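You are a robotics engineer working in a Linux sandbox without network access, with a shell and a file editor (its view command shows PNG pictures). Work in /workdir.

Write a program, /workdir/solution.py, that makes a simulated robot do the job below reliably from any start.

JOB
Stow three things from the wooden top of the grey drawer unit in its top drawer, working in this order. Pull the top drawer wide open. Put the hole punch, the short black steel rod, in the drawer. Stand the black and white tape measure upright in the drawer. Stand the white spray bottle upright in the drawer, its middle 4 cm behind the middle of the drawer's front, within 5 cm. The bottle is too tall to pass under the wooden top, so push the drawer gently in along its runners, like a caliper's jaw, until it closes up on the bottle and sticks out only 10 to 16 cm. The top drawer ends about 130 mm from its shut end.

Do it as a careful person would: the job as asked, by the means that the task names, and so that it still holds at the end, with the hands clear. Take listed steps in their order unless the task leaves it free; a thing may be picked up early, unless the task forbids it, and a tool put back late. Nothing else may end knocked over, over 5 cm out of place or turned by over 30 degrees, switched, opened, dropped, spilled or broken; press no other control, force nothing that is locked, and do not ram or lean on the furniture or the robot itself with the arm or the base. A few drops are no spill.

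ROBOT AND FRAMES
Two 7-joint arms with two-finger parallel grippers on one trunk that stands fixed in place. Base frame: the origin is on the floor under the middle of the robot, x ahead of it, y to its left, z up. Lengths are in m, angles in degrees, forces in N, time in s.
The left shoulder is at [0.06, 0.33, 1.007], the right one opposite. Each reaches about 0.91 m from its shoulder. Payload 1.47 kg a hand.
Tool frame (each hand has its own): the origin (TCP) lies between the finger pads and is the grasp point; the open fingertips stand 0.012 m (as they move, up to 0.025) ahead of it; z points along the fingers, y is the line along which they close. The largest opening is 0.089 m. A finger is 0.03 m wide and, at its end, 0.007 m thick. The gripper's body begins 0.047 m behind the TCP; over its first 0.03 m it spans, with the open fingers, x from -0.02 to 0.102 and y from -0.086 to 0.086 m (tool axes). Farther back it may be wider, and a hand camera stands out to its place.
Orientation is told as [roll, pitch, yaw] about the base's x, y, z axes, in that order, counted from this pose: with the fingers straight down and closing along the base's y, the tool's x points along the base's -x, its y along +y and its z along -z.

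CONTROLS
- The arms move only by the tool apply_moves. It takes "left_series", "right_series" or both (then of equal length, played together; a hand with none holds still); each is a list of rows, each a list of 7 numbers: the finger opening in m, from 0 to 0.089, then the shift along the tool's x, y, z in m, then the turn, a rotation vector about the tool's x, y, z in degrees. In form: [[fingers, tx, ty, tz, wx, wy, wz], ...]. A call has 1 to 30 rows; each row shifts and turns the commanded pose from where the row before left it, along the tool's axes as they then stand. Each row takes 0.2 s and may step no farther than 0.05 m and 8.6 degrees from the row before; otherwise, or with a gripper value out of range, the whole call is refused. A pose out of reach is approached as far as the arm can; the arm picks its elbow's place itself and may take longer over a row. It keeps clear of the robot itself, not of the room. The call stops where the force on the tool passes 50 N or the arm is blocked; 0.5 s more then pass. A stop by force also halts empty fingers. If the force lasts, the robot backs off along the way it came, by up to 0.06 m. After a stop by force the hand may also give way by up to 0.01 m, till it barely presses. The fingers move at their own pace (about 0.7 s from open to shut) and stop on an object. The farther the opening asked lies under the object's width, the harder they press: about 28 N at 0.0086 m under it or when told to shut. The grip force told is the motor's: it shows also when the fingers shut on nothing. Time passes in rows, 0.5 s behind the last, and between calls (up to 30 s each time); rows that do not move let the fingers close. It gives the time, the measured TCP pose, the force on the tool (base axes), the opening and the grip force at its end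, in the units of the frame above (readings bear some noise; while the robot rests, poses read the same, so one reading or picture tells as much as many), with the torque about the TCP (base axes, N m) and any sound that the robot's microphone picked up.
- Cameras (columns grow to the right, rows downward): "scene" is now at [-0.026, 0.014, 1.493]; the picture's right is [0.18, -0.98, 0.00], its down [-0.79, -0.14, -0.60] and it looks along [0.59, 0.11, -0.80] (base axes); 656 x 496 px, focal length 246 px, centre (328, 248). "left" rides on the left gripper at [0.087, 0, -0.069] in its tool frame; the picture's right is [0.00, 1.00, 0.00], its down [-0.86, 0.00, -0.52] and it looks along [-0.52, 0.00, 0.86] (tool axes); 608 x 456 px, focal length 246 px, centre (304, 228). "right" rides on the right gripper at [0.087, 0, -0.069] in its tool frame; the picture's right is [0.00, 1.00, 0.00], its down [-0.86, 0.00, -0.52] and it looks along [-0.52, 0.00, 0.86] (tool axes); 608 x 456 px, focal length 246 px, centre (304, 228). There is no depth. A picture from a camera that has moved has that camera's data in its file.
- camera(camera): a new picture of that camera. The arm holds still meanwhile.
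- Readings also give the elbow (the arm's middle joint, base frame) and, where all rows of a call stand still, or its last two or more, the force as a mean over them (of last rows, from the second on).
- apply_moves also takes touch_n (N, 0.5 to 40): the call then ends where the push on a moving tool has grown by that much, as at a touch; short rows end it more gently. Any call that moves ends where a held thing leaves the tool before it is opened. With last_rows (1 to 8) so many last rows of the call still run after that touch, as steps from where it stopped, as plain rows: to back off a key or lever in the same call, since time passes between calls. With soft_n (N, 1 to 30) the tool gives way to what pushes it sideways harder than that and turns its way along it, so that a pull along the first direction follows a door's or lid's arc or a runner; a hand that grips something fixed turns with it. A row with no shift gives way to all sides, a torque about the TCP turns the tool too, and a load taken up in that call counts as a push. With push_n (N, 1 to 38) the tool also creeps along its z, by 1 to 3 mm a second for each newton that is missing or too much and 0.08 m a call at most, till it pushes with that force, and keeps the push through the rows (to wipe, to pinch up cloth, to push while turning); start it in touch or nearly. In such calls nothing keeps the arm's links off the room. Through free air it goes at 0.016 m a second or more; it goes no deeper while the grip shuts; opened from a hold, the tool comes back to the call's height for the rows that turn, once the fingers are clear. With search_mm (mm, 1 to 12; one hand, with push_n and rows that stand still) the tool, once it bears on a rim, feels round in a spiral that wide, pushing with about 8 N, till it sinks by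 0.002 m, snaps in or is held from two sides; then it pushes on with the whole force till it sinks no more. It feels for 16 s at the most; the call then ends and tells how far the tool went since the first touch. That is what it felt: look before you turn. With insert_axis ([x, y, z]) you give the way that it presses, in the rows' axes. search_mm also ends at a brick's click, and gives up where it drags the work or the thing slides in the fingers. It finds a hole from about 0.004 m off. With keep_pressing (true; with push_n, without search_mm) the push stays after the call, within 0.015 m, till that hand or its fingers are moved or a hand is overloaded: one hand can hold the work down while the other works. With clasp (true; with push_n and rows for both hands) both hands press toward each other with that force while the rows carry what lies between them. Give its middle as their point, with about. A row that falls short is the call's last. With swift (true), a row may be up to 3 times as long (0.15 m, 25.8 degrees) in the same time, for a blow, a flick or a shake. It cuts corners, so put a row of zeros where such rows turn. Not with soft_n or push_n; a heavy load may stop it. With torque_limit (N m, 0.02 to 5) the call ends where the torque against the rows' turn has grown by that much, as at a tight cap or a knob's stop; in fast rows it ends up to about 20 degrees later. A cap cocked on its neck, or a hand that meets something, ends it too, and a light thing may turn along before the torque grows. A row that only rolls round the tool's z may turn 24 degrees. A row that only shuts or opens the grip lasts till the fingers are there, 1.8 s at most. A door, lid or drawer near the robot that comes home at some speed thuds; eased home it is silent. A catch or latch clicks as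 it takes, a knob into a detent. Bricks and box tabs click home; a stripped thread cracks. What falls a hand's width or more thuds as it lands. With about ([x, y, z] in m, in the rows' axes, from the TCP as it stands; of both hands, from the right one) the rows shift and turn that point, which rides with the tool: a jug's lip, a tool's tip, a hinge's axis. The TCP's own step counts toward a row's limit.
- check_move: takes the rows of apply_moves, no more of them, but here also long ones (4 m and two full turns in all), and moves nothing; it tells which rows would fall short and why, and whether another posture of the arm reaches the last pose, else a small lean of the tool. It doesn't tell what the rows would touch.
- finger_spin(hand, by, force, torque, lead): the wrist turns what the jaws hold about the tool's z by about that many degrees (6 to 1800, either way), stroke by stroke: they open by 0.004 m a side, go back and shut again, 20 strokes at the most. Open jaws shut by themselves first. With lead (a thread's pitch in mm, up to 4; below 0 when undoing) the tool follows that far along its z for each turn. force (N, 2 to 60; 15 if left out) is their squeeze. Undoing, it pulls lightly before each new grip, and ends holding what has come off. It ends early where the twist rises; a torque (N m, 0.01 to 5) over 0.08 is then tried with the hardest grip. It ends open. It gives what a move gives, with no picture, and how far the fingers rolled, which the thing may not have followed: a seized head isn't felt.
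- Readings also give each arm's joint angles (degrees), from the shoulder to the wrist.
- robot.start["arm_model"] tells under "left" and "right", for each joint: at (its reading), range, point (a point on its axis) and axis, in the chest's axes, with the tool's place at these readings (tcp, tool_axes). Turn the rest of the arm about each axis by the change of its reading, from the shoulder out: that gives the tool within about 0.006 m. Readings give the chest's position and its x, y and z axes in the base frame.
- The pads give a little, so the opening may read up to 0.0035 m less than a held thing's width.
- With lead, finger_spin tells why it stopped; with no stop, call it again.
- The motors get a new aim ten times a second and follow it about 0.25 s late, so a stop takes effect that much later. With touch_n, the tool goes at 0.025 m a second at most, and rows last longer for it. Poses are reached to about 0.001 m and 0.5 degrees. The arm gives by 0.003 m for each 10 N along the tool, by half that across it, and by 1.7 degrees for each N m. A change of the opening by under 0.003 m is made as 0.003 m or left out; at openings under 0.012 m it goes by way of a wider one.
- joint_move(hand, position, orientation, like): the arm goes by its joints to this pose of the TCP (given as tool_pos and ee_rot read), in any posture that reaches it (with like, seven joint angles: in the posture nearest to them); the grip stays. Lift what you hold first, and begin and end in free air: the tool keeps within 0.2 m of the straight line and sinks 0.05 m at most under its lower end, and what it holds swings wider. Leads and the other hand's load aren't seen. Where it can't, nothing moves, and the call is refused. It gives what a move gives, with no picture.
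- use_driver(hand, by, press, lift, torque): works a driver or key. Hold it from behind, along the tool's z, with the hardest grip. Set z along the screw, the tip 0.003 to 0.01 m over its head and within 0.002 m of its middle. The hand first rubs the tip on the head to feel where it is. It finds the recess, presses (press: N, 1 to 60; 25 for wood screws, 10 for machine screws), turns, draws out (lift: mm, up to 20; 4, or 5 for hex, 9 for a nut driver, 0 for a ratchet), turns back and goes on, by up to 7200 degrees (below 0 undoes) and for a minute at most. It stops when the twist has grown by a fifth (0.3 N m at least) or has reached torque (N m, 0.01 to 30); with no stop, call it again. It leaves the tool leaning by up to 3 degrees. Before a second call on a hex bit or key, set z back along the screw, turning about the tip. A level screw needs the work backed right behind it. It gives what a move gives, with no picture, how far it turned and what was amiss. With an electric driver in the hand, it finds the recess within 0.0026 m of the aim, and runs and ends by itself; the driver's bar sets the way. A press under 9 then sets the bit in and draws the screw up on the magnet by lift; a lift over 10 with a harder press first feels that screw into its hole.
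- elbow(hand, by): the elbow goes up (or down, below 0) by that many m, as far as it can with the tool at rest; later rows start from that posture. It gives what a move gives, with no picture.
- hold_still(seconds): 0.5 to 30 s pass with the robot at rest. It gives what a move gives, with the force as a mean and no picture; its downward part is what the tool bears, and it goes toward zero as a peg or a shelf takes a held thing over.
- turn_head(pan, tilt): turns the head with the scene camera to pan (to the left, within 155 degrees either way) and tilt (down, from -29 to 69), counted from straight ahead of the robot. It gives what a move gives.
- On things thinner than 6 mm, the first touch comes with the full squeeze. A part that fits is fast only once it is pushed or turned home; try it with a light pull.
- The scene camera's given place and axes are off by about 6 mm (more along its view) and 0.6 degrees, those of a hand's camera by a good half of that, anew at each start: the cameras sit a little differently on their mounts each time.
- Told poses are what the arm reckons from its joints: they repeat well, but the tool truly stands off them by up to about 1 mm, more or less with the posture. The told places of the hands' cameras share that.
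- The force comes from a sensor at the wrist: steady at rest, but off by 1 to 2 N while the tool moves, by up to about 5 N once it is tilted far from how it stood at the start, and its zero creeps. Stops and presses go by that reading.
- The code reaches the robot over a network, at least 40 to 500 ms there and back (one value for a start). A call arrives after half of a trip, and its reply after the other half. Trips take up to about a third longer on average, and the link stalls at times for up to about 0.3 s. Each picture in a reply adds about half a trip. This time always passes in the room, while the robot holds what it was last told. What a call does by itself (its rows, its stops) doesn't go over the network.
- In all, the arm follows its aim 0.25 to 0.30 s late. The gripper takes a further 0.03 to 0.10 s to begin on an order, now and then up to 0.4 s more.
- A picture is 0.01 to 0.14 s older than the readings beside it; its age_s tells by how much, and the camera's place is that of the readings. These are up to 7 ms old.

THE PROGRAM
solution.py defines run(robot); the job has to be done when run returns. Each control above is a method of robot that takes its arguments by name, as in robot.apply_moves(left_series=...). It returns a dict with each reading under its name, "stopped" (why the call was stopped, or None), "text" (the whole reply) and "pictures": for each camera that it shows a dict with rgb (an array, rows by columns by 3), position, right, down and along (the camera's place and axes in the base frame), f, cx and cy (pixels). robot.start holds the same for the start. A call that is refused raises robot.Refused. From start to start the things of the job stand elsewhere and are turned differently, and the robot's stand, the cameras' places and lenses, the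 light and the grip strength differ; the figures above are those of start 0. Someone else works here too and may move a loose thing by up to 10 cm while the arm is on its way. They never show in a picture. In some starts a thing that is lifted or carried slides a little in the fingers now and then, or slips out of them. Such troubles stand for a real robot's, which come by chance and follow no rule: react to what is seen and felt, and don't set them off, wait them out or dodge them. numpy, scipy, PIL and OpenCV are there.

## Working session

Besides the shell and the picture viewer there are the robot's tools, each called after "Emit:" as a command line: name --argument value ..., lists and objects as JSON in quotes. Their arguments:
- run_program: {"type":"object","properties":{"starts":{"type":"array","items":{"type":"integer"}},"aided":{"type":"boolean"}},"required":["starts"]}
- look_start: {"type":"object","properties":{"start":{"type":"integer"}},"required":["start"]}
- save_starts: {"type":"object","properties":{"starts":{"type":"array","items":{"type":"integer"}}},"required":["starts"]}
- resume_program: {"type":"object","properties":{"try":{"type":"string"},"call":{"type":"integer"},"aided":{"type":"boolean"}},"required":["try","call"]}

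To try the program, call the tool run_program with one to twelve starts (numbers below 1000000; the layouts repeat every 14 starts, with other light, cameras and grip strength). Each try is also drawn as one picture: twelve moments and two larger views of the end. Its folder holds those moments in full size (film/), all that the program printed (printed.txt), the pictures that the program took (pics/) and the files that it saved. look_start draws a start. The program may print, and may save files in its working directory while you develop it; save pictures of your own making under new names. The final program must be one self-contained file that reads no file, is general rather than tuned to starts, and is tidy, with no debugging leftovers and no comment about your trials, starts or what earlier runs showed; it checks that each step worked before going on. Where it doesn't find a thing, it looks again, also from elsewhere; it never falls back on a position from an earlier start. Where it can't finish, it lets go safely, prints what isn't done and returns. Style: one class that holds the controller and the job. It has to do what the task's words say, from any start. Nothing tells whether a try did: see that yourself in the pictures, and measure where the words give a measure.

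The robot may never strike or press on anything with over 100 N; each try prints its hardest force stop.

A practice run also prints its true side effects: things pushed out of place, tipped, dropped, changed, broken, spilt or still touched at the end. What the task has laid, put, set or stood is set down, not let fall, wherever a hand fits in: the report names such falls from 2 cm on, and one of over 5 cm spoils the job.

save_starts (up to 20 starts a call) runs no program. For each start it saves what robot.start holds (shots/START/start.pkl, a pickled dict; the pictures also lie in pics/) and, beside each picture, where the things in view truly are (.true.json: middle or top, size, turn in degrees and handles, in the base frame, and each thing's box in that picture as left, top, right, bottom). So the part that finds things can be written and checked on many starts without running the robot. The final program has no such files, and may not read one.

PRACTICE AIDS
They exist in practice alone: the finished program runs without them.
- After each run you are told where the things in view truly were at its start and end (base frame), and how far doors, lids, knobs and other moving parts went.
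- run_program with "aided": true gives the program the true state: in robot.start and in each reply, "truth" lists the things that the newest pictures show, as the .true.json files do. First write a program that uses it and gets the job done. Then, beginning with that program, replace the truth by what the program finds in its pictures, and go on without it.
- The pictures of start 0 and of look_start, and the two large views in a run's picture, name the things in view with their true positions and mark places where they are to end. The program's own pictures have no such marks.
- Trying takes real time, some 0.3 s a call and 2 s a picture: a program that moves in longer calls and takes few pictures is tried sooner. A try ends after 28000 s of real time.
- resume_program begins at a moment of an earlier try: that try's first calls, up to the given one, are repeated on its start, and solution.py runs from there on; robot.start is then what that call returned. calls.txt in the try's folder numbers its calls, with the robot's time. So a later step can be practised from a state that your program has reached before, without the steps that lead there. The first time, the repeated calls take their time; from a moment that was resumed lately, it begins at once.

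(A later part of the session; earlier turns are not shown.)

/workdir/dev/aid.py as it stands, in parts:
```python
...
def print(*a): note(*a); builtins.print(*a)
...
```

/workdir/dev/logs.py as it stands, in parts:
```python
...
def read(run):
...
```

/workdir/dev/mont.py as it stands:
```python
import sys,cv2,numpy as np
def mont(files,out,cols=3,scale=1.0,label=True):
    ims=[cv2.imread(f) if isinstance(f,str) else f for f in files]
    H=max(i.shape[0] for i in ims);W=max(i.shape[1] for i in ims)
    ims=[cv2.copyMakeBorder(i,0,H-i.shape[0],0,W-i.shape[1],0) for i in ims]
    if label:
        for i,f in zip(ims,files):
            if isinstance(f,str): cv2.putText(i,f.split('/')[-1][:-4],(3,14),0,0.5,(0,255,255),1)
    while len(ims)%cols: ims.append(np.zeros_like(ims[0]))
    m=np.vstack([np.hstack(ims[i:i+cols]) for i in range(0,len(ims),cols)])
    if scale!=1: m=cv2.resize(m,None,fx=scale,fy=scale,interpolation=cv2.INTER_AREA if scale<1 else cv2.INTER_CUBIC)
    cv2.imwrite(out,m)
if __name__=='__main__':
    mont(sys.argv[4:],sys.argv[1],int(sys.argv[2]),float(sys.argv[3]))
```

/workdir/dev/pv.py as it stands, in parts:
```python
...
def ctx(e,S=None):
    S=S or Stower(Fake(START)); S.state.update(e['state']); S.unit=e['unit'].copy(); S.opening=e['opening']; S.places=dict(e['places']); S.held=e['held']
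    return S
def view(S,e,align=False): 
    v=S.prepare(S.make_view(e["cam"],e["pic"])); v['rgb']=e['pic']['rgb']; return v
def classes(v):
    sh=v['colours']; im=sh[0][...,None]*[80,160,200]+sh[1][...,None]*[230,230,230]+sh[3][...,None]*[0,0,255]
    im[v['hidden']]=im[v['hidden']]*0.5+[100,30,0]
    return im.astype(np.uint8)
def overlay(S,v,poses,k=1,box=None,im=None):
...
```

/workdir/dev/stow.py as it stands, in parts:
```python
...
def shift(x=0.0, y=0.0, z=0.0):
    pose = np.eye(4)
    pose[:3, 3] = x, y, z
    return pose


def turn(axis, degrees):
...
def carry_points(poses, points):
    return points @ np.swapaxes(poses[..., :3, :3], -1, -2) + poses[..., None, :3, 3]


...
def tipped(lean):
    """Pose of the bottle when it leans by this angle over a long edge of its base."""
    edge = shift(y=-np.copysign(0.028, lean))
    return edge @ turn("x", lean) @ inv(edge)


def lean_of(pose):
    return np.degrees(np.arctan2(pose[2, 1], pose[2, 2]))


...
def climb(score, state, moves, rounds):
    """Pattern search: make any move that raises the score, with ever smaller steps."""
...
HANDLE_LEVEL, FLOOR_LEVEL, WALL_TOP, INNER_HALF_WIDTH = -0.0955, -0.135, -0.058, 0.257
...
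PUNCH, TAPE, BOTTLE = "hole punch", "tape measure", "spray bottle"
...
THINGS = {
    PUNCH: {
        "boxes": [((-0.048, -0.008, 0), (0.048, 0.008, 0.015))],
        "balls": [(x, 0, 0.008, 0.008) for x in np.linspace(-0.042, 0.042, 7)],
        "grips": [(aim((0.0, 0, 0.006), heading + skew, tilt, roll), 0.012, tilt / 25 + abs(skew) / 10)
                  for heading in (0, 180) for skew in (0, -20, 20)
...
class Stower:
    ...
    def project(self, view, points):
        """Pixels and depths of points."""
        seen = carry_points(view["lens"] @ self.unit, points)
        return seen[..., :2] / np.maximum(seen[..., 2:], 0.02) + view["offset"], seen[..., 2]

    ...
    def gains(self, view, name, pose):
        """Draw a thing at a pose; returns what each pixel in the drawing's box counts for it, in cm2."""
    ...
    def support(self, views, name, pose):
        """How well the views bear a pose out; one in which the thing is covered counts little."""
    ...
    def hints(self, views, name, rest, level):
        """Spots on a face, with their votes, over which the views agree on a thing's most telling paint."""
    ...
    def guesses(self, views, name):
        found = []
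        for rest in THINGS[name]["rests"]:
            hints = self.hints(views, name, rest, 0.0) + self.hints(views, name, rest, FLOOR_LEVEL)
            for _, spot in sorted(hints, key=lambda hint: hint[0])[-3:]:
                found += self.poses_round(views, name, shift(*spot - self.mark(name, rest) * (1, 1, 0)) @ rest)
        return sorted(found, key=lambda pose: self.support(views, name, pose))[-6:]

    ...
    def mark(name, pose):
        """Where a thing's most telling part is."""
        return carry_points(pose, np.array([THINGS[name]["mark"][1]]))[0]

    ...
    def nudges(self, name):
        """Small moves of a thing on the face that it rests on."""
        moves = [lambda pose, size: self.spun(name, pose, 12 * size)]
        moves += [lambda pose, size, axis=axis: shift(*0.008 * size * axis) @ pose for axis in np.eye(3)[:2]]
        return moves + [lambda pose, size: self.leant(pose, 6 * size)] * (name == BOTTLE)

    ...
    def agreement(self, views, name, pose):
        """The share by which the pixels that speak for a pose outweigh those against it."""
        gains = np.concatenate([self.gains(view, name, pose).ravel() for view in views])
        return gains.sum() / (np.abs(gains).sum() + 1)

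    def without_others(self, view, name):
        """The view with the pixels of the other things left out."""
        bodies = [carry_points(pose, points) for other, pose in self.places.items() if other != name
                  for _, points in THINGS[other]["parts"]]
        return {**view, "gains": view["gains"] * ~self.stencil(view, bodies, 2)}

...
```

```bash
cd /workdir; sed -n 800,1176p dev/stow.py
```

```text
        if name == BOTTLE:
            spots = [(shift(self.inner_face() + BOTTLE_SETBACK) @ turn("z", yaw), 0) for yaw in (90, -90)]
            spots += [(shift(x) @ turn("z", yaw), 6) for x in (-0.1, -0.15) for yaw in YAWS]
        else:
            spots = [(shift(x, y) @ turn("z", yaw), 0)
                     for x in (-0.09, -0.14, -0.19) for y in (-0.13, 0.13) for yaw in YAWS]
            spots += [(shift(-0.14) @ turn("z", yaw) @ rest, 8) for yaw in YAWS[::2] for rest in THINGS[name]["rests"][1:3]]
        return [(shift(z=FLOOR_LEVEL) @ pose, cost) for pose, cost in spots]

    def spots_aside(self, name, wanted):
        """Poses at which a thing leaves the way to the wanted one free, and their costs."""
        spots = [(shift(x, y) @ turn("z", yaw), 0)
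                 for x in (0.07, 0.14) for y in np.linspace(-0.22, 0.22, 7) for yaw in YAWS[::2]]
        if self.level_under(self.places[name]) == FLOOR_LEVEL:
            spots = self.spots_in_drawer(name)
        side = self.mark(wanted, self.places[wanted])[1]
        return [(pose, cost + 40 * max(0.26 - abs(pose[1, 3] - side), 0)) for pose, cost in spots]

    def placings(self, hand, start, load, width, spots):
        """Ways to set a held thing down, the best first, each as a cost and tool poses.

        The poses lead from past the top's edge down into the drawer, low along it and to rest."""
        name, in_hand = load
        drop = self.level_under(start @ in_hand) - self.level_under(spots[0][0])
        ways = [(spot, spot, cost) for spot, cost in spots]
        if name == BOTTLE and drop:
            ways = [(shift(x - spot[0, 3]) @ spot, spot, extra) for spot, cost in spots if not cost
                    for x, extra in ((-0.07, 0), (-0.14, 2))] + [way for way in ways if way[2]]
        entry, rest, cost = map(np.array, zip(*ways))
        entry, rest = entry @ inv(in_hand), rest @ inv(in_hand)
        stages = [shift(z=LIFT + drop) @ entry, shift(z=LIFT) @ entry, shift(z=LIFT) @ rest, rest]
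        gap = min(OPEN, width + 0.018)
        cost = (cost + 5 * apart(start, rest)[0] + apart(start, rest)[1] / 150
                + self.pose_cost(hand, np.array(stages), gap, (name,), load).max(axis=0)
                + self.pose_cost(hand, rest @ shift(z=-0.06), gap, (name,)) / 3)
        return [(cost[k], [stage[k] for stage in stages]) for k in np.argsort(cost)[:6] if np.isfinite(cost[k])]

    def carry_way(self, hand, start, load, width, spots, lead=()):
        """A path for a held thing that the arm can follow after lead, and the poses that end it."""
        for _, stages in self.placings(hand, start, load, width, spots):
            for path in self.routes(hand, start, stages[0], width, (load[0], "back"), load)[:2]:
                if self.reachable(hand, [*lead, *path, *stages[1:], stages[-1] @ shift(z=-0.06)]):
                    return path, stages
        return None

    def plan_pick(self, name, spots):
        """A hand, a grip and the path to a pose short of it, such that the thing can go to one of the spots."""
        options, ignore = [], self.ignored(name)
        busy = [hand for hand in HANDS if not self.parked(hand)]
        for hand, (grip, width, cost) in itertools.product(HANDS, THINGS[name]["grips"]):
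            pose = self.grasp_pose(name, grip, width)
            if abs(pose[2, 1]) > 0.2 or pose[2, 2] > 0.05:
                continue
            stages = np.array([pose, pose @ shift(z=-0.04), pose @ shift(z=-0.1), shift(z=LIFT) @ pose])
            cost += self.pose_cost(hand, stages, self.jaw_gap(name, width), ignore).max()
            if busy:
                cost += apart(self.tool(hand), pose)[1] / 45 if hand in busy else 3
            if np.isfinite(cost):
                load = name, inv(pose) @ self.places[name]
                for placing, _ in self.placings(hand, pose, load, width, spots)[:1]:
                    options.append((cost + placing, hand, grip, width, stages, load))
        for _, hand, grip, width, stages, load in sorted(options, key=lambda option: option[0])[:16]:
            self.park(*(other for other in HANDS if other != hand))
            pose, _, hover, lifted = stages
            for path in self.routes(hand, self.tool(hand), hover, self.jaw_gap(name, width))[:3]:
                lead = path + [pose, lifted]
                if self.reachable(hand, lead):
                    if self.carry_way(hand, lifted, load, width, spots, lead):
                        return hand, grip, width, path
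                    break
        return None

    def plan_raising(self):
        """A hand, a grip on the fallen bottle's neck, the path to a pose short of it, and its turn and shift."""
        options, side = [], np.copysign(90, -lean_of(self.places[BOTTLE]))
        for hand, tilt, roll, yaw, back in itertools.product(HANDS, (90, 75, 60), (0, 180), range(-120, 121, 30), (0, 0.05)):
            grip = aim((0, 0, 0.187), side, tilt, roll) @ shift(z=-0.008)
            way, load = self.way_up(yaw, back) @ grip, (BOTTLE, inv(grip))
            stages = np.array([way[0] @ shift(z=-0.1), *way, way[-1] @ shift(z=-0.06)])
            cost = (self.pose_cost(hand, stages, NECK_GAP, (BOTTLE, PUNCH, "back")).max()
                    + self.pose_cost(hand, np.array([way[-1], shift(z=-LIFT) @ way[-1]]), NECK_GAP, (BOTTLE,), load).max())
            options.append((cost + (90 - tilt) / 30 + abs(yaw) / 45 + 10 * back, hand, grip, stages, (yaw, back)))
        for cost, hand, grip, stages, ending in sorted(options, key=lambda option: option[0])[:20]:
            for path in self.routes(hand, self.tool(hand), stages[0], NECK_GAP)[:2] if np.isfinite(cost) else []:
                if self.reachable(hand, [*path, *stages[1:]]):
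                    return hand, grip, path, ending
        return None

    def way_up(self, yaw, back):
        """Poses of the fallen bottle as it rises round its base's edge and, late, turns and leaves the floor."""
        lean = lean_of(self.places[BOTTLE])
        foot = self.places[BOTTLE] @ inv(tipped(lean))
        return np.array([shift(x=-back * share ** 2, z=LIFT * share ** 4) @ foot @ turn("z", yaw * share ** 2)
                         @ tipped(lean * (1 - share)) for share in np.linspace(0, 1, 10)])

    # ---- The drawer ----

    def widest(self):
        """The opening at which the drawer's front is just short of the robot."""
        return min(0.44, self.unit[0, 3] + FRONT_FACE - PLATE_EDGE - 0.012)

    def note_opening(self, opening):
        for name, pose in self.places.items():
            if self.level_under(pose) == FLOOR_LEVEL:
                self.places[name] = shift(x=self.opening - opening) @ pose
        self.opening = opening

    def pull_handle(self, hand):
        """Pinch the cup pull from above and below and draw the drawer out by a hand's width."""
        def at(x):
            return aim((FRONT_FACE - self.opening + x, 0, HANDLE_LEVEL), 0, 90, -90 * HANDS[hand])

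        gap = self.jaws[hand] = 0.07
        if not self.travel(hand, at(-0.1)):
            raise RuntimeError("the handle is out of reach")
        self.move(hand, [at(-0.06)])
        if not self.feel(hand, at(0.005 + self.opening)):
            raise RuntimeError("the drawer's front is not where it was seen")
        error = self.tool(hand)[0, 3] + self.fingertip(gap) - at(0)[0, 3]
        if self.unit_touched:
            self.note_opening(self.opening - error)
        elif abs(error) < 0.02:
            self.unit = self.unit @ shift(x=error)
        else:
            raise RuntimeError("the fingers met something short of the drawer's front")
        self.move(hand, [at(-self.fingertip(0.035) - 0.002)])
        if not 0.025 < self.set_jaws(hand, 0, soft_n=2) < 0.045:
            raise RuntimeError("the jaws missed the handle")
        self.unit, self.unit_touched = self.unit @ shift(z=self.tool(hand)[2, 3] - HANDLE_LEVEL), True
        for distance, stride in ((0.03, 0.004), (0.09 - self.opening, 0.012)):
            start = self.tool(hand)
            self.glide(hand, [shift(x=-distance) @ start], stride)
            self.note_opening(self.opening + start[0, 3] - self.tool(hand)[0, 3])
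            if self.width(hand) < 0.025:
                raise RuntimeError("the handle slipped from the jaws")
        self.ajar = self.opening > 0.09
        self.set_jaws(hand, gap)
        self.move(hand, [shift(x=-0.035, z=0.004) @ self.tool(hand)])

    def take_front(self, end):
        """Pinch the upper edge of the drawer's front at a spot from which it can be slid to end."""
        def at(y, roll, lift=0.0):
            return aim((FRONT_FACE + FRONT_THICKNESS / 2 - self.opening, y, FRONT_TOP - 0.008 + lift), 90, 0, roll)

        gap, begin, options = 0.066, self.opening, []
        for hand, y, roll in itertools.product(HANDS, (-0.18, -0.14, -0.08, 0.08, 0.14, 0.18), (0, 180)):
            stages, cost = [at(y, roll, 0.08)], 2 * self.parked(hand)
            for opening in (end, begin):
                self.note_opening(opening)
                stages.insert(1, at(y, roll))
                cost += self.pose_cost(hand, np.array([at(y, roll, 0.08), at(y, roll)]), gap, ("front",)).max()
            options.append((cost, hand, stages))
        for cost, hand, stages in sorted(options, key=lambda option: option[0])[:8]:
            self.park(*(other for other in HANDS if other != hand))
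            for path in self.routes(hand, self.tool(hand), stages[0], gap)[:3] if np.isfinite(cost) else []:
                if self.reachable(hand, path + stages[1:]):
                    self.jaws[hand] = gap
                    self.move(hand, path)
                    self.move(hand, [shift(z=0.045) @ stages[1]])
                    if self.feel(hand, stages[1], 4):
                        raise RuntimeError("the fingers landed on the drawer's front")
                    self.set_jaws(hand, 0.026)
                    self.follow_front(hand)
                    return hand
        raise RuntimeError("the drawer's front is out of reach")

    def follow_front(self, hand):
        if abs(self.width(hand) - 0.03) > 0.003:
            raise RuntimeError("the jaws don't hold the drawer's front")
        self.note_opening(FRONT_FACE + FRONT_THICKNESS / 2 - self.tool(hand)[0, 3])

    def slide_drawer(self, end, stride, newtons):
        """Slide the drawer to this opening; the last stretch is slow and ends at a touch."""
        hand = self.take_front(end)
        near = end + np.clip(self.opening - end, -0.03, 0.03)
        self.glide(hand, [shift(x=self.opening - near) @ self.tool(hand)], stride)
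        self.follow_front(hand)
        self.glide(hand, [shift(x=self.opening - end) @ self.tool(hand)], 0.003, touch_n=newtons)
        self.follow_front(hand)
        self.set_jaws(hand, 0.055)
        self.move(hand, [shift(z=0.08) @ self.tool(hand)])

    def open_drawer(self):
        if not self.ajar:
            self.pull_handle("left" if self.unit[1, 3] > 0.03 else "right")
        if self.ajar:
            self.slide_drawer(self.widest(), 0.012, 12)

    def closed_up(self):
        """The opening at which the top's edge meets the bottle."""
        return self.opening + carry_points(self.places[BOTTLE], rings((0.115, 0.045, 0.024)))[:, 0].max()

    def close_drawer(self):
        self.slide_drawer(self.closed_up(), 0.006, 9)

    # ---- The things ----

    def approach(self, hand, name, grip, width):
        """Come in along the fingers, looking on the way."""
        for back in (0.1, 0.05):
            self.inspect(hand, name)
            pose = self.grasp_pose(name, grip, width)
            self.move(hand, [pose @ shift(z=-back), pose @ shift(z=-0.05)])
        if name == PUNCH:
            self.feel(hand, shift(z=-0.008) @ pose)
            if abs(self.tool(hand)[2, 3] - pose[2, 3]) > 0.007:
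                raise RuntimeError("the fingers met something beside the punch")
            self.move(hand, [shift(z=0.0015) @ self.tool(hand)])
        elif self.feel(hand, pose):
            raise RuntimeError(f"the fingers met the {name}")
        self.inspect(hand, name)

    def take_hold(self, hand, name, grip, width):
        self.set_down.discard(name)
        if abs(self.set_jaws(hand, 0) - width) > 0.008:
            raise RuntimeError(f"the jaws missed the {name}")
        self.held = name, inv(self.grasp_pose(name, grip, width)) @ self.places[name]

    def pick(self, name, spots):
        """Take hold of a thing and lift it a little; returns the hand, or None if none gets at it."""
        plan = self.plan_pick(name, spots)
        if not plan:
            return None
        hand, grip, width, path = plan
        self.jaws[hand] = self.jaw_gap(name, width)
        self.move(hand, path)
        self.approach(hand, name, grip, width)
        self.take_hold(hand, name, grip, width)
        del self.places[name]
        self.move(hand, [shift(z=LIFT) @ self.tool(hand)], stride=0.008)
        if name == BOTTLE and (self.tool(hand) @ self.held[1] - self.hanging(hand))[2, 3] > 0.015:
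            raise RuntimeError(f"the {name} slid in the jaws")
        return hand

    def lower(self, hand, level):
        """Bring the held thing straight down till it meets the face at this level."""
        name, in_hand = self.held
        cover = np.array(THINGS[name]["balls"])
        height = (carry_points(self.tool(hand) @ in_hand, cover[:, :3])[:, 2] - cover[:, 3]).min() - level
        goal = shift(z=-height - 0.015) @ self.tool(hand)
        if height > 0.06:
            self.move(hand, [shift(z=0.055 - height) @ self.tool(hand)], stride=0.02)
        met = self.feel(hand, goal, 2.5)
        if self.width(hand) < 0.005:
            raise RuntimeError(f"the {name} slipped from the jaws")
        if not met:
            raise RuntimeError(f"the {name} met nothing to stand on")
        self.held = name, inv(self.tool(hand)) @ shift(z=goal[2, 3] + 0.015 - self.tool(hand)[2, 3]) @ self.tool(hand) @ in_hand

    def release(self, hand):
        """Open the jaws a little and back away from whatever is between them."""
        if self.held:
            name, in_hand = self.held
            pose = self.tool(hand) @ in_hand
            self.places[name], self.held = shift(z=self.level_under(pose) - pose[2, 3]) @ pose, None
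        self.set_jaws(hand, min(OPEN, self.width(hand) + 0.018))
        back = self.tool(hand) @ shift(z=-0.06)
        self.glide(hand, [back, shift(z=0.04) @ back], 0.015)

    def transfer(self, name, spots):
        """Take a thing to one of the spots; False if no hand gets at it."""
        hand, level = self.pick(name, spots), self.level_under(spots[0][0])
        if not hand:
            return False
        way = self.carry_way(hand, self.tool(hand), self.held, self.width(hand), spots)
        if not way:
            raise RuntimeError(f"there is no clear way for the {name}")
        path, (_, low, over, _) = way
        self.move(hand, path, stride=0.025, swing=6)
        self.lower(hand, level)
        if apart(low, over)[0] > 0.01:
            raised = shift(z=0.02) @ self.tool(hand)
            self.move(hand, [raised, shift(*(over - low)[:3, 3]) @ raised], stride=0.015)
            self.lower(hand, level)
        self.release(hand)
        self.set_down.add(name)
        return True

    def raise_bottle(self, hand, grip, path, ending):
        """Take the fallen bottle by its neck and stand it up near where its base is."""
        level = self.level_under(self.places[BOTTLE])
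        self.jaws[hand] = NECK_GAP
        self.move(hand, path)
        self.approach(hand, BOTTLE, grip, 0.033)
        self.take_hold(hand, BOTTLE, grip, 0.033)
        way = self.way_up(*ending) @ grip
        del self.places[BOTTLE]
        self.move(hand, list(shift(*(self.tool(hand) - way[0])[:3, 3]) @ way[1:]), stride=0.01, swing=3)
        self.move(hand, [self.tool(hand) @ turn("y", self.swing_back(hand))], swing=2)
        self.lower(hand, level)
        self.release(hand)

    def swing_back(self, hand):
        """The turn about the jaws' axis that brings the hanging bottle upright."""
        pose = self.hanging(hand)
        self.held = BOTTLE, inv(self.tool(hand)) @ pose
        return np.degrees(np.cross(pose[:3, 2], (0, 0, 1)) @ self.tool(hand)[:3, 1])

    def stow(self, name):
        """Put a thing in the drawer or, where another one bars the way, move that one aside."""
        if name not in self.places:
            raise RuntimeError(f"the {name} is nowhere to be seen")
        fallen = name == BOTTLE and self.places[name][2, 2] < 0.99
        if fallen and (plan := self.plan_raising()):
            return self.raise_bottle(*plan)
        if not fallen and self.transfer(name, self.spots_in_drawer(name)) or self.in_place(name):
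            return self.set_down.add(name)
        for other in [other for other in self.places if other != name]:
            pose = self.places.pop(other)
            in_the_way = self.plan_raising() if fallen else self.plan_pick(name, self.spots_in_drawer(name))
            self.places[other] = pose
            if in_the_way and self.transfer(other, self.spots_aside(other, name)):
                return None
        raise RuntimeError(f"no hand gets at the {name}")

    def stowed(self, name):
        return name in self.set_down and self.in_place(name)

    def in_place(self, name):
        pose = self.places.get(name)
        if pose is None or self.level_under(pose) != FLOOR_LEVEL:
            return False
        if name == BOTTLE:
            behind = pose[0, 3] - self.inner_face()
            return pose[2, 2] > 0.98 and abs(pose[0, 0]) < 0.3 and behind < 0.058 and abs(pose[1, 3]) < 0.04
        return name == PUNCH or pose[2, 2] > 0.98

    # ---- The job ----

    def steps_left(self):
        """What is still to do, in order, as words and action."""
        steps = {f"stow the {name}": lambda name=name: self.stow(name) for name in THINGS if not self.stowed(name)}
        if any(self.tries[words] < TRIES for words in steps) and self.opening < self.widest() - 0.03:
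            steps = {"pull the drawer wide open": self.open_drawer, **steps}
        if not self.stowed(BOTTLE) or self.opening > self.closed_up() + 0.008:
            steps["push the drawer up to the bottle"] = self.close_drawer
        return steps

    def next_step(self):
        """The first step that has tries left and what it needs, or None."""
        for words, action in self.steps_left().items():
            if self.tries[words] < TRIES and (action != self.close_drawer or self.stowed(BOTTLE)):
                self.tries[words] += 1
                return action
            if action == self.open_drawer:
                break
        return None

    def let_go(self):
        """Set down what is held, and free the hands."""
        for hand in HANDS:
            if not self.parked(hand):
                if self.held and self.width(hand) > 0.005:
                    self.attempt(self.lower, hand, self.level_under(self.tool(hand) @ self.held[1]))
                self.attempt(self.release, hand)

    @staticmethod
    def attempt(action, *arguments):
        """Tells whether an action went through."""
        try:
            action(*arguments)
        except RuntimeError as trouble:
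            print(f"Trouble: {trouble}.")
            return False
        return True

    def work(self):
        if self.attempt(self.find_unit):
            while self.attempt(self.park, *HANDS) and self.attempt(self.survey) and (step := self.next_step()):
                if not self.attempt(step):
                    self.let_go()
        left = self.steps_left()
        print(f"Not done: {'; '.join(left)}." if left else "The job is done.")


def run(robot):
    Stower(robot).work()
```

```bash
cd /workdir; cat dev/aid.py; echo ------; cat dev/pv.py; echo ------; cat dev/f1.py; echo -----; cat dev/logs.py; echo ----; cat dev/fake.py; echo ---; cat dev/p1.py
```

```text
import time,pickle,builtins,traceback
LOG=[]; OUT=open('log.txt','w')
def note(*a): builtins.print(*a,file=OUT,flush=True)
def print(*a): note(*a); builtins.print(*a)
class Logged(Stower):
    seen={}
    def truth(self): return {t['name']:t for t in self.state.get('truth',[])}
    def true_pose(self,t):
        n=t['name']; c=t['centre']
        if n==PUNCH: P=shift(c[0],c[1],c[2]-0.006)@turn('z',t['yaw']-90)
        elif n==TAPE: P=shift(c[0],c[1],c[2]-0.0335)@turn('z',t['yaw'])
        else: P=shift(c[0],c[1],c[2]-0.135)@turn('z',t['yaw'])@shift(0.0035)
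        return inv(self.unit)@P
    tag='?'
    def call(self,control,**a):
        r=super().call(control,**a)
        if control=='apply_moves':
            h='left' if 'left_series' in a else 'right'; T=self.tool(h); tw=self.posture(h,T)
            note('  %5.1f %s n%d'%(r['t'],h[0],len(a[h+'_series'])),{k:v for k,v in a.items() if 'series' not in k} or '',np.round(T[:3,3],4).tolist(),'F',r[h+'_force'],'M',r[h+'_wrist_torque'],'w',r[h+'_gripper_width'],'q',[int(q) for q in r[h+'_joint angles']],'st %.1f'%tw[3],(r['stopped'] or '').replace('the force on the tool changed by as much as was asked','TOUCH').split(';')[0][:100],*[l for l in r['text'].split('\n') if l.startswith('heard')])
        if control=='joint_move': note('  JM',a['hand'],r['t'],r[a['hand']+'_joint angles'],r['stopped'])
        if control=='camera':
            c=a['camera']
            LOG.append(dict(tag=self.tag,cam=c,n=len(LOG),pic={k:(cv2.imencode('.png',v)[1] if k=='rgb' else v) for k,v in r['pictures'][c].items()},truth=self.truth(),unit=self.unit.copy(),opening=self.opening,held=self.held,places=dict(self.places),state={k:v for k,v in self.state.items() if k not in('pictures','truth','text')}))
        for n,t in self.truth().items():
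            if n in THINGS and self.opening>0.33 and abs(self.truth().get('top drawer',{'now':self.opening})['now']-self.opening)<0.004:
                o=self.seen.get(n); now=(*t['centre'],t['yaw'],t['tilt'])
                if o and not(self.held and self.held[0]==n) and (norm(np.subtract(o[:3],now[:3]))>0.004 or abs((o[3]-now[3]+180)%360-180)>6 or abs(o[4]-now[4])>4): note('MOVED',r['t'],n,o,'->',now)
                self.seen[n]=now
        return r
    def reachable(self,hand,path):
        try: r=self.robot.check_move(**{f"{hand}_series": self.rows(hand, path, 1.0, 180)})
        except self.robot.Refused as e: note('   REFUSED',e); return False
        if 'fall short' in r['text']: note('   CHECK',len(path),r['text'][:150])
        return 'fall short' not in r['text']
    def plan_pick(self,name,spots):
        t=time.process_time(); p=super().plan_pick(name,spots)
        if not p: note('PLAN',name,None,'cpu %.1f'%(time.process_time()-t)); return p
        G=self.grasp_pose(name,p[1],p[2])
        note('PLAN',name,p[0],'z',np.round(G[:3,2],2).tolist(),'x',np.round(G[:3,0],2).tolist(),np.round(p[1][:3,3],3).tolist(),p[2],'cpu %.1f'%(time.process_time()-t))
        return p
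    def err(self,n,P=None):
        P=self.places.get(n) if P is None else P; t=self.lasttruth.get(n)
        if P is None: return n[:5]+' NONE'+(' (MISSED)' if t else '')
        if not t: return n[:5]+' notruth'
        if n==BOTTLE and t['tilt']>12: return 'spray lean %.0f tilt%s centre e%s'%(lean_of(P),t['tilt'],np.round(1000*((self.unit@P@shift(-0.0035,0,0.135))[:3,3]-t['centre'])).astype(int).tolist())
        if n==TAPE and t['tilt']>12: return 'tape up%.1f tilt%s centre e%s'%(P[2,2],t['tilt'],np.round(1000*((self.unit@P@shift(0,0,0.0335))[:3,3]-t['centre'])).astype(int).tolist())
        T=self.true_pose(t); d=(P[:3,3]-T[:3,3])*1000; y=np.degrees(np.arctan2(P[1,0],P[0,0])-np.arctan2(T[1,0],T[0,0])); m=360 if n==BOTTLE else 180; y=(y+m/2)%m-m/2
        return '%s@%s e%s %.0f° tilt%s up%.1f%s'%(n[:5],np.round(P[:3,3],3).tolist(),np.round(d).astype(int).tolist(),y,t['tilt'],P[2,2],' BAD' if norm(d)>15 or abs(y)>20 else '')
    def photo(self,c):
        v=super().photo(c); self.lasttruth.update(self.truth()); return v
    def refine(self,views,name,*a):
        r=super().refine(views,name,*a); self.last='sc %.1f ag %.2f mv %.0f'%(r[0],self.agreement(views,name,r[1]),1000*apart(r[1],a[0])[0]); self.lastpose=r[1]; return r
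    def search(self,views,name):
        r=super().search(views,name); self.scores.append('%s %.0f'%(name[:4],r[0])); return r
    def find_unit(self):
        self.tag='UNIT'; self.lasttruth={}; super().find_unit(); hd=self.lasttruth.get('top drawer',{'handles':[[0,0,0]]})['handles'][0]
        self.true_unit=shift(hd[0]-0.0044,hd[1],0.895); note('UNIT',np.round((self.unit-self.true_unit)[:3,3]*1000,1).tolist())
    def pull_handle(self,hand):
        super().pull_handle(hand); note('UNIT',np.round((self.unit-self.true_unit)[:3,3]*1000,1).tolist())
    def survey(self):
        self.tag='SURVEY'; self.lasttruth={}; self.scores=[]; t=time.process_time(); super().survey()
        note('SURVEY',len(LOG)-1,'open %.4f/%s'%(self.opening,self.lasttruth.get('top drawer',{}).get('now')),' | '.join(self.err(n) for n in THINGS),self.scores,'cpu %.1f'%(time.process_time()-t))
    def inspect(self,hand,name):
        self.tag='INSPECT'; self.lasttruth={}; b=self.places[name]
        try: super().inspect(hand,name)
        finally: note('INSPECT',len(LOG)-1,self.err(name,self.lastpose),self.last,'before',self.err(name,b).split(' e')[-1])
    def hanging(self,hand):
        self.tag='LOAD'; self.lasttruth={}; n,ih=self.held
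        P=super().hanging(hand); note('LOAD',len(LOG)-1,self.err(n,P),'seen tilt %.1f'%np.degrees(np.arccos(min(1,P[2,2]))),self.last,'nominal',self.err(n,self.tool(hand)@ih).split(' e')[-1]); return P
    def plan_raising(self):
        p=super().plan_raising(); note('RAISE',p and (p[0],np.round(p[1][:3,2],2).tolist(),p[3]),'lean',lean_of(self.places[BOTTLE])); return p
def run(robot):
    try: Logged(robot).work()
    except Exception: print(traceback.format_exc()[-900:])
    finally: pickle.dump(LOG,open('log.pkl','wb'))
------
from fake import *
from mont import mont
START=pickle.load(open('../shots/0/start.pkl','rb'))
def ctx(e,S=None):
    S=S or Stower(Fake(START)); S.state.update(e['state']); S.unit=e['unit'].copy(); S.opening=e['opening']; S.places=dict(e['places']); S.held=e['held']
    return S
def view(S,e,align=False): 
    v=S.prepare(S.make_view(e["cam"],e["pic"])); v['rgb']=e['pic']['rgb']; return v
def classes(v):
    sh=v['colours']; im=sh[0][...,None]*[80,160,200]+sh[1][...,None]*[230,230,230]+sh[3][...,None]*[0,0,255]
    im[v['hidden']]=im[v['hidden']]*0.5+[100,30,0]
    return im.astype(np.uint8)
def overlay(S,v,poses,k=1,box=None,im=None):
    im=(v['rgb'][:,:,::-1] if im is None else im).copy()
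    x0,y0,x1,y1=box or (0,0,im.shape[1],im.shape[0])
    im=cv2.resize(im[y0:y1,x0:x1],None,fx=k,fy=k,interpolation=cv2.INTER_CUBIC)
    def poly(pts,col):
        o=S.outline(v,pts)
        if o is not None: cv2.polylines(im,[np.int32(((o/16+0.5-[x0,y0])*k-0.5)*16)],True,col,1,cv2.LINE_AA,4)
    poly(TOP_POINTS,(255,0,0)); poly(lattice(np.linspace(S.inner_face(),0.1,9),np.linspace(-1,1,9)*INNER_HALF_WIDTH,(WALL_TOP,)),(0,255,255))
    for n,P in poses.items():
        for paint,pts in THINGS[n]['parts']: poly(carry_points(P,pts),{ORANGE:(255,255,0),WHITE:(0,200,0),BLACK:(255,0,255),STREAK:(255,0,255)}.get(paint,(128,128,0)))
    return im
def truths(S,e): return {n:inv(S.unit)@true_pose(t) for n,t in e['truth'].items() if n in THINGS}
------
from pv import *
import time
L=read('../runs/'+sys.argv[1]); k=int(sys.argv[2]); n=sys.argv[3] if len(sys.argv)>3 else 'b'; n={'b':BOTTLE,'t':TAPE,'p':PUNCH}[n]; S=None
for e in L[k:k+3]: S=ctx(e,S)
V=[view(S,e) for e in L[k:k+3]]; t=time.time()
sc,P=S.search([S.without_others(v,n) for v in V],n); print(sc,np.round(P,3),lean_of(P),time.time()-t,S.agreement(V,n,P)); print(e['truth'].get(n), (S.unit@P@shift(-0.0035,0,0.135))[:3,3])
ims=[]
for v in V:
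    c=S.project(v,carry_points(P,np.array([[0,0,0.13 if n==BOTTLE else 0.02]])))[0][0].astype(int); x0,y0=np.maximum(c-80,0); box=(x0,y0,x0+160,y0+160)
    ims.append(overlay(S,v,{n:P},3,box))
for v in V:
    c=S.project(v,carry_points(P,np.array([[0,0,0.13 if n==BOTTLE else 0.02]])))[0][0].astype(int); x0,y0=np.maximum(c-80,0); box=(x0,y0,x0+160,y0+160)
    ims.append(overlay(S,v,{},3,box))
mont(ims,'/tmp/a.png',3)
if n==BOTTLE and P[2,2]<0.99:
    S.places[n]=P; t=time.time(); p=S.plan_raising(); print(p and (p[0],np.round(p[1],2),p[3]),time.time()-t)
-----
import pickle,glob,cv2,numpy as np,sys
from numpy.linalg import inv,norm
from stow import *
def read(run):
    L=pickle.load(open(run+'/log.pkl','rb'))
    old=int(run.split('/')[-1][:3])<=10
    for e in L:
        if old:
            e['unit']=e['unit']@shift(0.001); e['places']={n:shift(-0.001)@P for n,P in e['places'].items()}
        p=e['pic']; p['rgb']=cv2.imdecode(p['rgb'],1)
        for k in('position','right','down','along'): p[k]=np.array(p[k])
    return L
def tool(state,hand):
    roll,pitch,yaw=state[f"{hand}_ee_rot"]
    return shift(*state[f"{hand}_tool_pos"])@turn("z",yaw)@turn("y",pitch)@turn("x",roll)@aim((0,0,0))
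def true_pose(t):
    n=t['name']; c=t['centre']
    if n==PUNCH: return shift(c[0],c[1],c[2]-0.006)@turn('z',t['yaw']-90)
    if n==TAPE: return shift(c[0],c[1],c[2]-0.0335)@turn('z',t['yaw'])
    return shift(c[0],c[1],c[2]-0.135)@turn('z',t['yaw'])@shift(0.0035)
----
from logs import *
import stow
class Fake:
    def __init__(s,start): s.start=start
    def check_move(s,**k): return {'text':'every row is in reach'}
def at(run,idx=-1):
    L=pickle.load(open(run+'/log.pkl','rb')); e=L[idx]
    st=pickle.load(open('../shots/0/start.pkl','rb')); S=Stower(Fake(st)); S.state.update(e['state']); S.unit=e['unit']; S.opening=e['opening']; S.places=dict(e['places'])
    return S
---
from pv import *
L=read('../runs/'+sys.argv[1]); ims=[]
for k in map(int,sys.argv[2:]):
    e=L[k]; S=ctx(e); v=view(S,e); P=dict(S.places)
    if S.held: P[S.held[0]]=S.tool([h for h in HANDS if not S.parked(h)][0])@S.held[1]
    im=overlay(S,v,P); im[v['hidden']]=im[v['hidden']]*0.75+[50,0,0]; cv2.putText(im,str(k),(3,14),0,0.5,(0,255,255),1); ims.append(im)
mont(ims,'/tmp/a.png',min(3,len(ims)))
```

```bash
cd /workdir/dev; export OMP_NUM_THREADS=1 OPENBLAS_NUM_THREADS=1; python3 f1.py 014_start11 60; grep -v "^  *[0-9]" ../runs/014_start11/log.txt | grep -v CHECK | cut -c1-260 | tail -30
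```

```text
42.12913940448267 [[-0.906  0.174 -0.385 -0.058]
 [-0.423 -0.372  0.826  0.032]
 [ 0.     0.912  0.411 -0.109]
 [ 0.     0.     0.     1.   ]] 65.75 3.4435741901397705 0.23431618478753993
{'name': 'spray bottle', 'centre': [0.405, 0.104, 0.822], 'size': [0.111, 0.058, 0.27], 'yaw': 4.0, 'tilt': 75, 'foot_top_z': [0.757, 0.886]} [0.3826249  0.09149052 0.84107638]
('right', array([[ 0.  , -1.  ,  0.  , -0.  ],
       [-0.26, -0.  , -0.97,  0.01],
       [ 0.97,  0.  , -0.26,  0.19],
       [ 0.  ,  0.  ,  0.  ,  1.  ]]), (0, 0)) 0.8949840068817139
SURVEY 139 open 0.3450/0.3442 hole @[0.069, -0.208, -0.135] e[157, -339, -1] 7° tilt87 up1.0 BAD | tape @[-0.089, -0.131, -0.135] e[0, 2, 0] 0° tilt1 up1.0 | spray@[-0.061, -0.021, -0.106] e[20, -179, 102] -2° tilt75 up0.0 BAD ['spra 33', 'tape 65'] cpu 2.7
PLAN spray bottle None cpu 0.0
PLAN tape measure left z [-0.04, -0.16, -0.99] x [-0.25, -0.95, 0.17] [0.0, 0.0, 0.035] 0.032 cpu 1.2
INSPECT 140 tape @[-0.088, -0.132, -0.135] e[1, 1, 0] 0° tilt1 up1.0 sc 16.8 ag 0.85 mv 1 before [0, 2, 0] 0° tilt1 up1.0
INSPECT 141 tape @[-0.088, -0.131, -0.135] e[1, 2, 0] 0° tilt1 up1.0 sc 31.6 ag 0.94 mv 1 before [1, 1, 0] 0° tilt1 up1.0
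INSPECT 142 tape @[-0.089, -0.131, -0.135] e[0, 2, 0] 0° tilt1 up1.0 sc 51.7 ag 0.96 mv 1 before [1, 2, 0] 0° tilt1 up1.0
SURVEY 145 open 0.3450/0.3442 hole @[0.069, -0.208, -0.135] e[157, -339, -1] 7° tilt87 up1.0 BAD | tape @[-0.089, -0.137, -0.135] e[0, -7, 0] 0° tilt1 up1.0 | spray@[-0.061, -0.022, -0.106] e[20, -180, 102] -2° tilt75 up0.0 BAD ['spra 33', 'tape 64'] cpu 2.6
PLAN tape measure left z [-0.04, -0.17, -0.98] x [-0.25, -0.95, 0.17] [0.0, 0.0, 0.035] 0.032 cpu 1.1
INSPECT 146 tape @[-0.088, -0.131, -0.135] e[0, -1, 0] 2° tilt1 up1.0 sc 16.7 ag 0.84 mv 6 before [0, -7, 0] 0° tilt1 up1.0
INSPECT 147 tape @[-0.088, -0.13, -0.135] e[1, 0, 0] 0° tilt1 up1.0 sc 30.5 ag 0.94 mv 1 before [0, -1, 0] 2° tilt1 up1.0
INSPECT 148 tape @[-0.088, -0.13, -0.135] e[1, 0, 0] 0° tilt1 up1.0 sc 52.4 ag 0.96 mv 0 before [1, 0, 0] 0° tilt1 up1.0
SURVEY 151 open 0.3450/0.3442 hole @[0.069, -0.208, -0.135] e[157, -339, -1] 7° tilt87 up1.0 BAD | tape @[-0.091, -0.13, -0.135] e[-1, 1, 0] -0° tilt1 up1.0 | spray@[-0.061, -0.022, -0.106] e[20, -180, 102] -2° tilt75 up0.0 BAD ['spra 50', 'tape 64'] cpu 2.3
PLAN spray bottle None cpu 0.0
PLAN tape measure left z [-0.04, -0.16, -0.99] x [-0.26, -0.95, 0.17] [0.0, 0.0, 0.035] 0.032 cpu 1.2
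INSPECT 152 tape @[-0.09, -0.13, -0.135] e[0, 1, 0] -0° tilt1 up1.0 sc 17.4 ag 0.86 mv 1 before [-1, 1, 0] -0° tilt1 up1.0
INSPECT 153 tape @[-0.089, -0.129, -0.135] e[1, 2, 0] -0° tilt1 up1.0 sc 33.2 ag 0.94 mv 1 before [0, 1, 0] -0° tilt1 up1.0
INSPECT 154 tape @[-0.089, -0.129, -0.135] e[1, 2, 0] -0° tilt1 up1.0 sc 50.6 ag 0.96 mv 0 before [1, 2, 0] -0° tilt1 up1.0
SURVEY 157 open 0.3450/0.3442 hole @[0.069, -0.208, -0.135] e[157, -339, -1] 7° tilt87 up1.0 BAD | tape @[-0.09, -0.14, -0.135] e[-1, -7, 0] 1° tilt1 up1.0 | spray@[-0.061, -0.022, -0.106] e[20, -180, 102] -2° tilt75 up0.0 BAD ['spra 49', 'tape 63'] cpu 2.8
PLAN tape measure left z [-0.04, -0.17, -0.98] x [-0.23, -0.96, 0.17] [0.0, 0.0, 0.035] 0.032 cpu 1.1
INSPECT 158 tape @[-0.088, -0.132, -0.135] e[1, 1, 0] -0° tilt1 up1.0 sc 15.4 ag 0.86 mv 8 before [-1, -7, 0] 1° tilt1 up1.0
INSPECT 159 tape @[-0.088, -0.132, -0.135] e[1, 1, 0] -0° tilt1 up1.0 sc 31.4 ag 0.95 mv 0 before [1, 1, 0] -0° tilt1 up1.0
INSPECT 160 tape @[-0.088, -0.132, -0.135] e[1, 1, 0] -0° tilt1 up1.0 sc 51.8 ag 0.96 mv 0 before [1, 1, 0] -0° tilt1 up1.0
SURVEY 163 open 0.3450/0.3442 hole @[0.069, -0.208, -0.135] e[157, -339, -1] 7° tilt87 up1.0 BAD | tape @[-0.09, -0.13, -0.135] e[0, 1, 0] 0° tilt1 up1.0 | spray@[-0.059, -0.022, -0.106] e[22, -180, 102] -2° tilt75 up0.0 BAD ['spra 47', 'tape 66'] cpu 2.7
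PLAN spray bottle None cpu 0.0
PLAN tape measure left z [-0.04, -0.17, -0.99] x [-0.25, -0.95, 0.17] [0.0, 0.0, 0.035] 0.032 cpu 1.1
INSPECT 164 tape @[-0.088, -0.13, -0.135] e[2, 1, 0] -1° tilt1 up1.0 sc 15.5 ag 0.82 mv 2 before [0, 1, 0] 0° tilt1 up1.0
INSPECT 165 tape @[-0.088, -0.13, -0.135] e[2, 1, 0] -1° tilt1 up1.0 sc 33.4 ag 0.93 mv 0 before [2, 1, 0] -1° tilt1 up1.0
INSPECT 166 tape @[-0.088, -0.131, -0.135] e[2, 0, 0] -1° tilt1 up1.0 sc 50.6 ag 0.95 mv 1 before [2, 1, 0] -1° tilt1 up1.0
SURVEY 169 open 0.3450/0.3442 hole @[0.069, -0.208, -0.135] e[157, -339, -1] 7° tilt87 up1.0 BAD | tape @[-0.09, -0.137, -0.135] e[0, -7, 0] 3° tilt1 up1.0 | spray@[-0.061, -0.023, -0.106] e[20, -181, 102] -2° tilt75 up0.0 BAD ['spra 49', 'tape 63'] cpu 2.6
Not done: stow the tape measure; stow the spray bottle; push the drawer up to the bottle.
```

View /tmp/a.png

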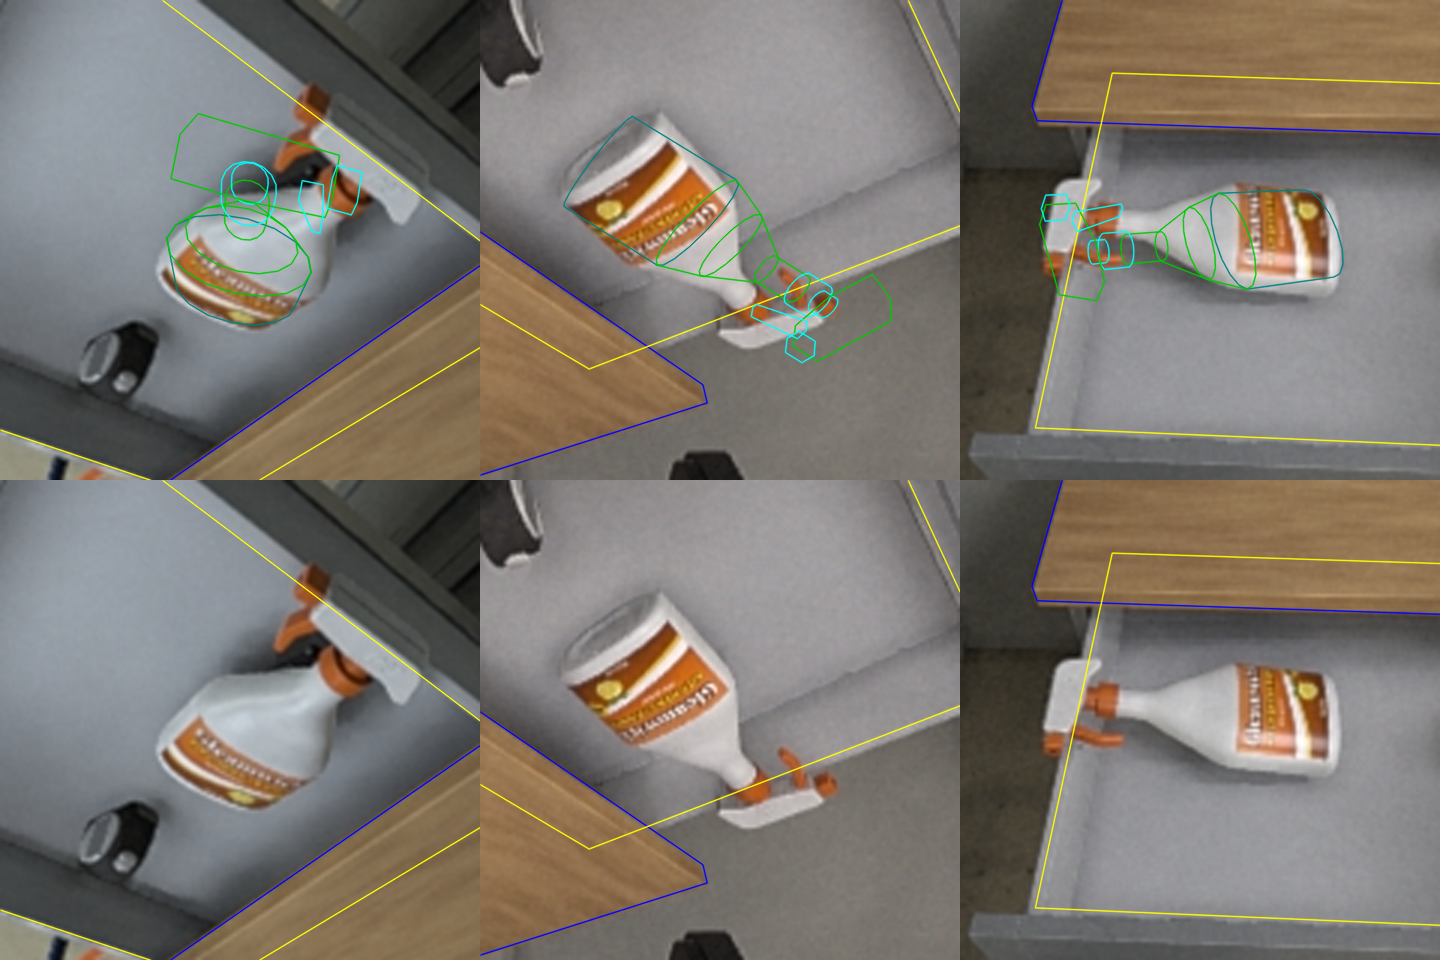

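```bash
cd /workdir/dev; export OMP_NUM_THREADS=1 OPENBLAS_NUM_THREADS=1; cat > f2.py <<'E'
from pv import *
import time
L=read('../runs/014_start11'); k=60; n=BOTTLE; S=None
for e in L[k:k+3]: S=ctx(e,S)
V=[S.without_others(view(S,e),n) for e in L[k:k+3]]
P=shift(z=FLOOR_LEVEL)@turn('z',4)@tipped(-75); c=(S.unit@P@shift(-0.0035,0,0.135))[:3,3]; print(c)
P=shift(0.405-c[0],0.104-c[1])@P
print(S.support(V,n,P),[S.gains(v,n,P).sum() for v in V],S.agreement(V,n,P),S.mark(n,P))
sc,Q=climb(lambda p:S.support(V,n,p),P,S.nudges(n),3); print(sc,lean_of(Q),S.agreement(V,n,Q),(S.unit@Q@shift(-0.0035,0,0.135))[:3,3])
for rest in THINGS[n]['rests']:
    h=sorted(S.hints(V,n,rest,0.0)+S.hints(V,n,rest,FLOOR_LEVEL),key=lambda h:-h[0])
    print(round(lean_of(rest)),[(round(float(a),2),np.round(b,3).tolist()) for a,b in h[:5]])
for g in S.guesses(V,n): print(S.support(V,n,g),lean_of(g),np.round(S.mark(n,g),3),np.degrees(np.arctan2(g[1,0],g[0,0])))
ims=[]
for v in V:
    c=S.project(v,carry_points(P,np.array([[0,0,0.13]])))[0][0].astype(int); x0,y0=np.maximum(c-80,0); box=(x0,y0,x0+160,y0+160)
    ims.append(overlay(S,v,{n:Q},3,box))
for v in V:
    c=S.project(v,carry_points(P,np.array([[0,0,0.13]])))[0][0].astype(int); x0,y0=np.maximum(c-80,0); box=(x0,y0,x0+160,y0+160)
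    ims.append(overlay(S,v,{},3,box,classes(v)))
mont(ims,'/tmp/a.png',3)
E
python3 f2.py
```

```text
[0.47568122 0.0967907  0.82208649]
119.53122551138789 [np.float64(48.6885725288933), np.float64(32.11492634137282), np.float64(38.72772664112176)] 0.618632703945212 [-0.08695238  0.23989784 -0.05101389]
122.74664023611945 -75.0 0.6263348227009653 [0.40514961 0.10408668 0.82208649]
0 [(0.57, [-0.181, 0.051, -0.135]), (0.44, [-0.149, -0.117, -0.135]), (0.42, [-0.161, 0.255, -0.135]), (0.37, [0.0, 0.176, 0.0]), (0.32, [-0.197, 0.199, -0.135])]
30 [(1.29, [-0.161, 0.051, -0.135]), (0.7, [-0.125, -0.097, -0.135]), (0.34, [0.064, 0.12, 0.0]), (0.32, [-0.177, 0.203, -0.135]), (0.32, [0.208, -0.264, 0.0])]
-30 [(1.29, [-0.161, 0.051, -0.135]), (0.7, [-0.125, -0.097, -0.135]), (0.34, [0.064, 0.12, 0.0]), (0.32, [-0.177, 0.203, -0.135]), (0.32, [0.208, -0.264, 0.0])]
65 [(0.9, [-0.145, 0.227, -0.135]), (0.41, [-0.101, 0.047, -0.135]), (0.32, [-0.097, -0.009, -0.135]), (0.32, [0.336, -0.176, 0.0]), (0.31, [0.076, -0.128, 0.0])]
-65 [(0.9, [-0.145, 0.227, -0.135]), (0.41, [-0.101, 0.047, -0.135]), (0.32, [-0.097, -0.009, -0.135]), (0.32, [0.336, -0.176, 0.0]), (0.31, [0.076, -0.128, 0.0])]
90 [(1.0, [-0.033, 0.079, -0.135]), (0.38, [-0.057, 0.255, -0.135]), (0.37, [-0.057, 0.183, -0.135]), (0.24, [-0.041, 0.035, -0.135]), (0.23, [-0.081, 0.031, -0.135])]
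-90 [(1.0, [-0.033, 0.079, -0.135]), (0.38, [-0.057, 0.255, -0.135]), (0.37, [-0.057, 0.183, -0.135]), (0.24, [-0.041, 0.035, -0.135]), (0.23, [-0.081, 0.031, -0.135])]
11.617773930301084 -90.0 [-0.057  0.255 -0.107] 0.0
12.172264592478946 -90.0 [-0.057  0.242 -0.107] 0.0
12.434541889264915 65.0 [-0.145  0.227 -0.017] -149.99999999999997
14.25514843044883 -90.0 [-0.057  0.196 -0.107] 0.0
27.89862643080907 -90.0 [-0.07   0.196 -0.107] 0.0
34.91392744172766 65.0 [-0.145  0.214 -0.017] -149.99999999999997
```

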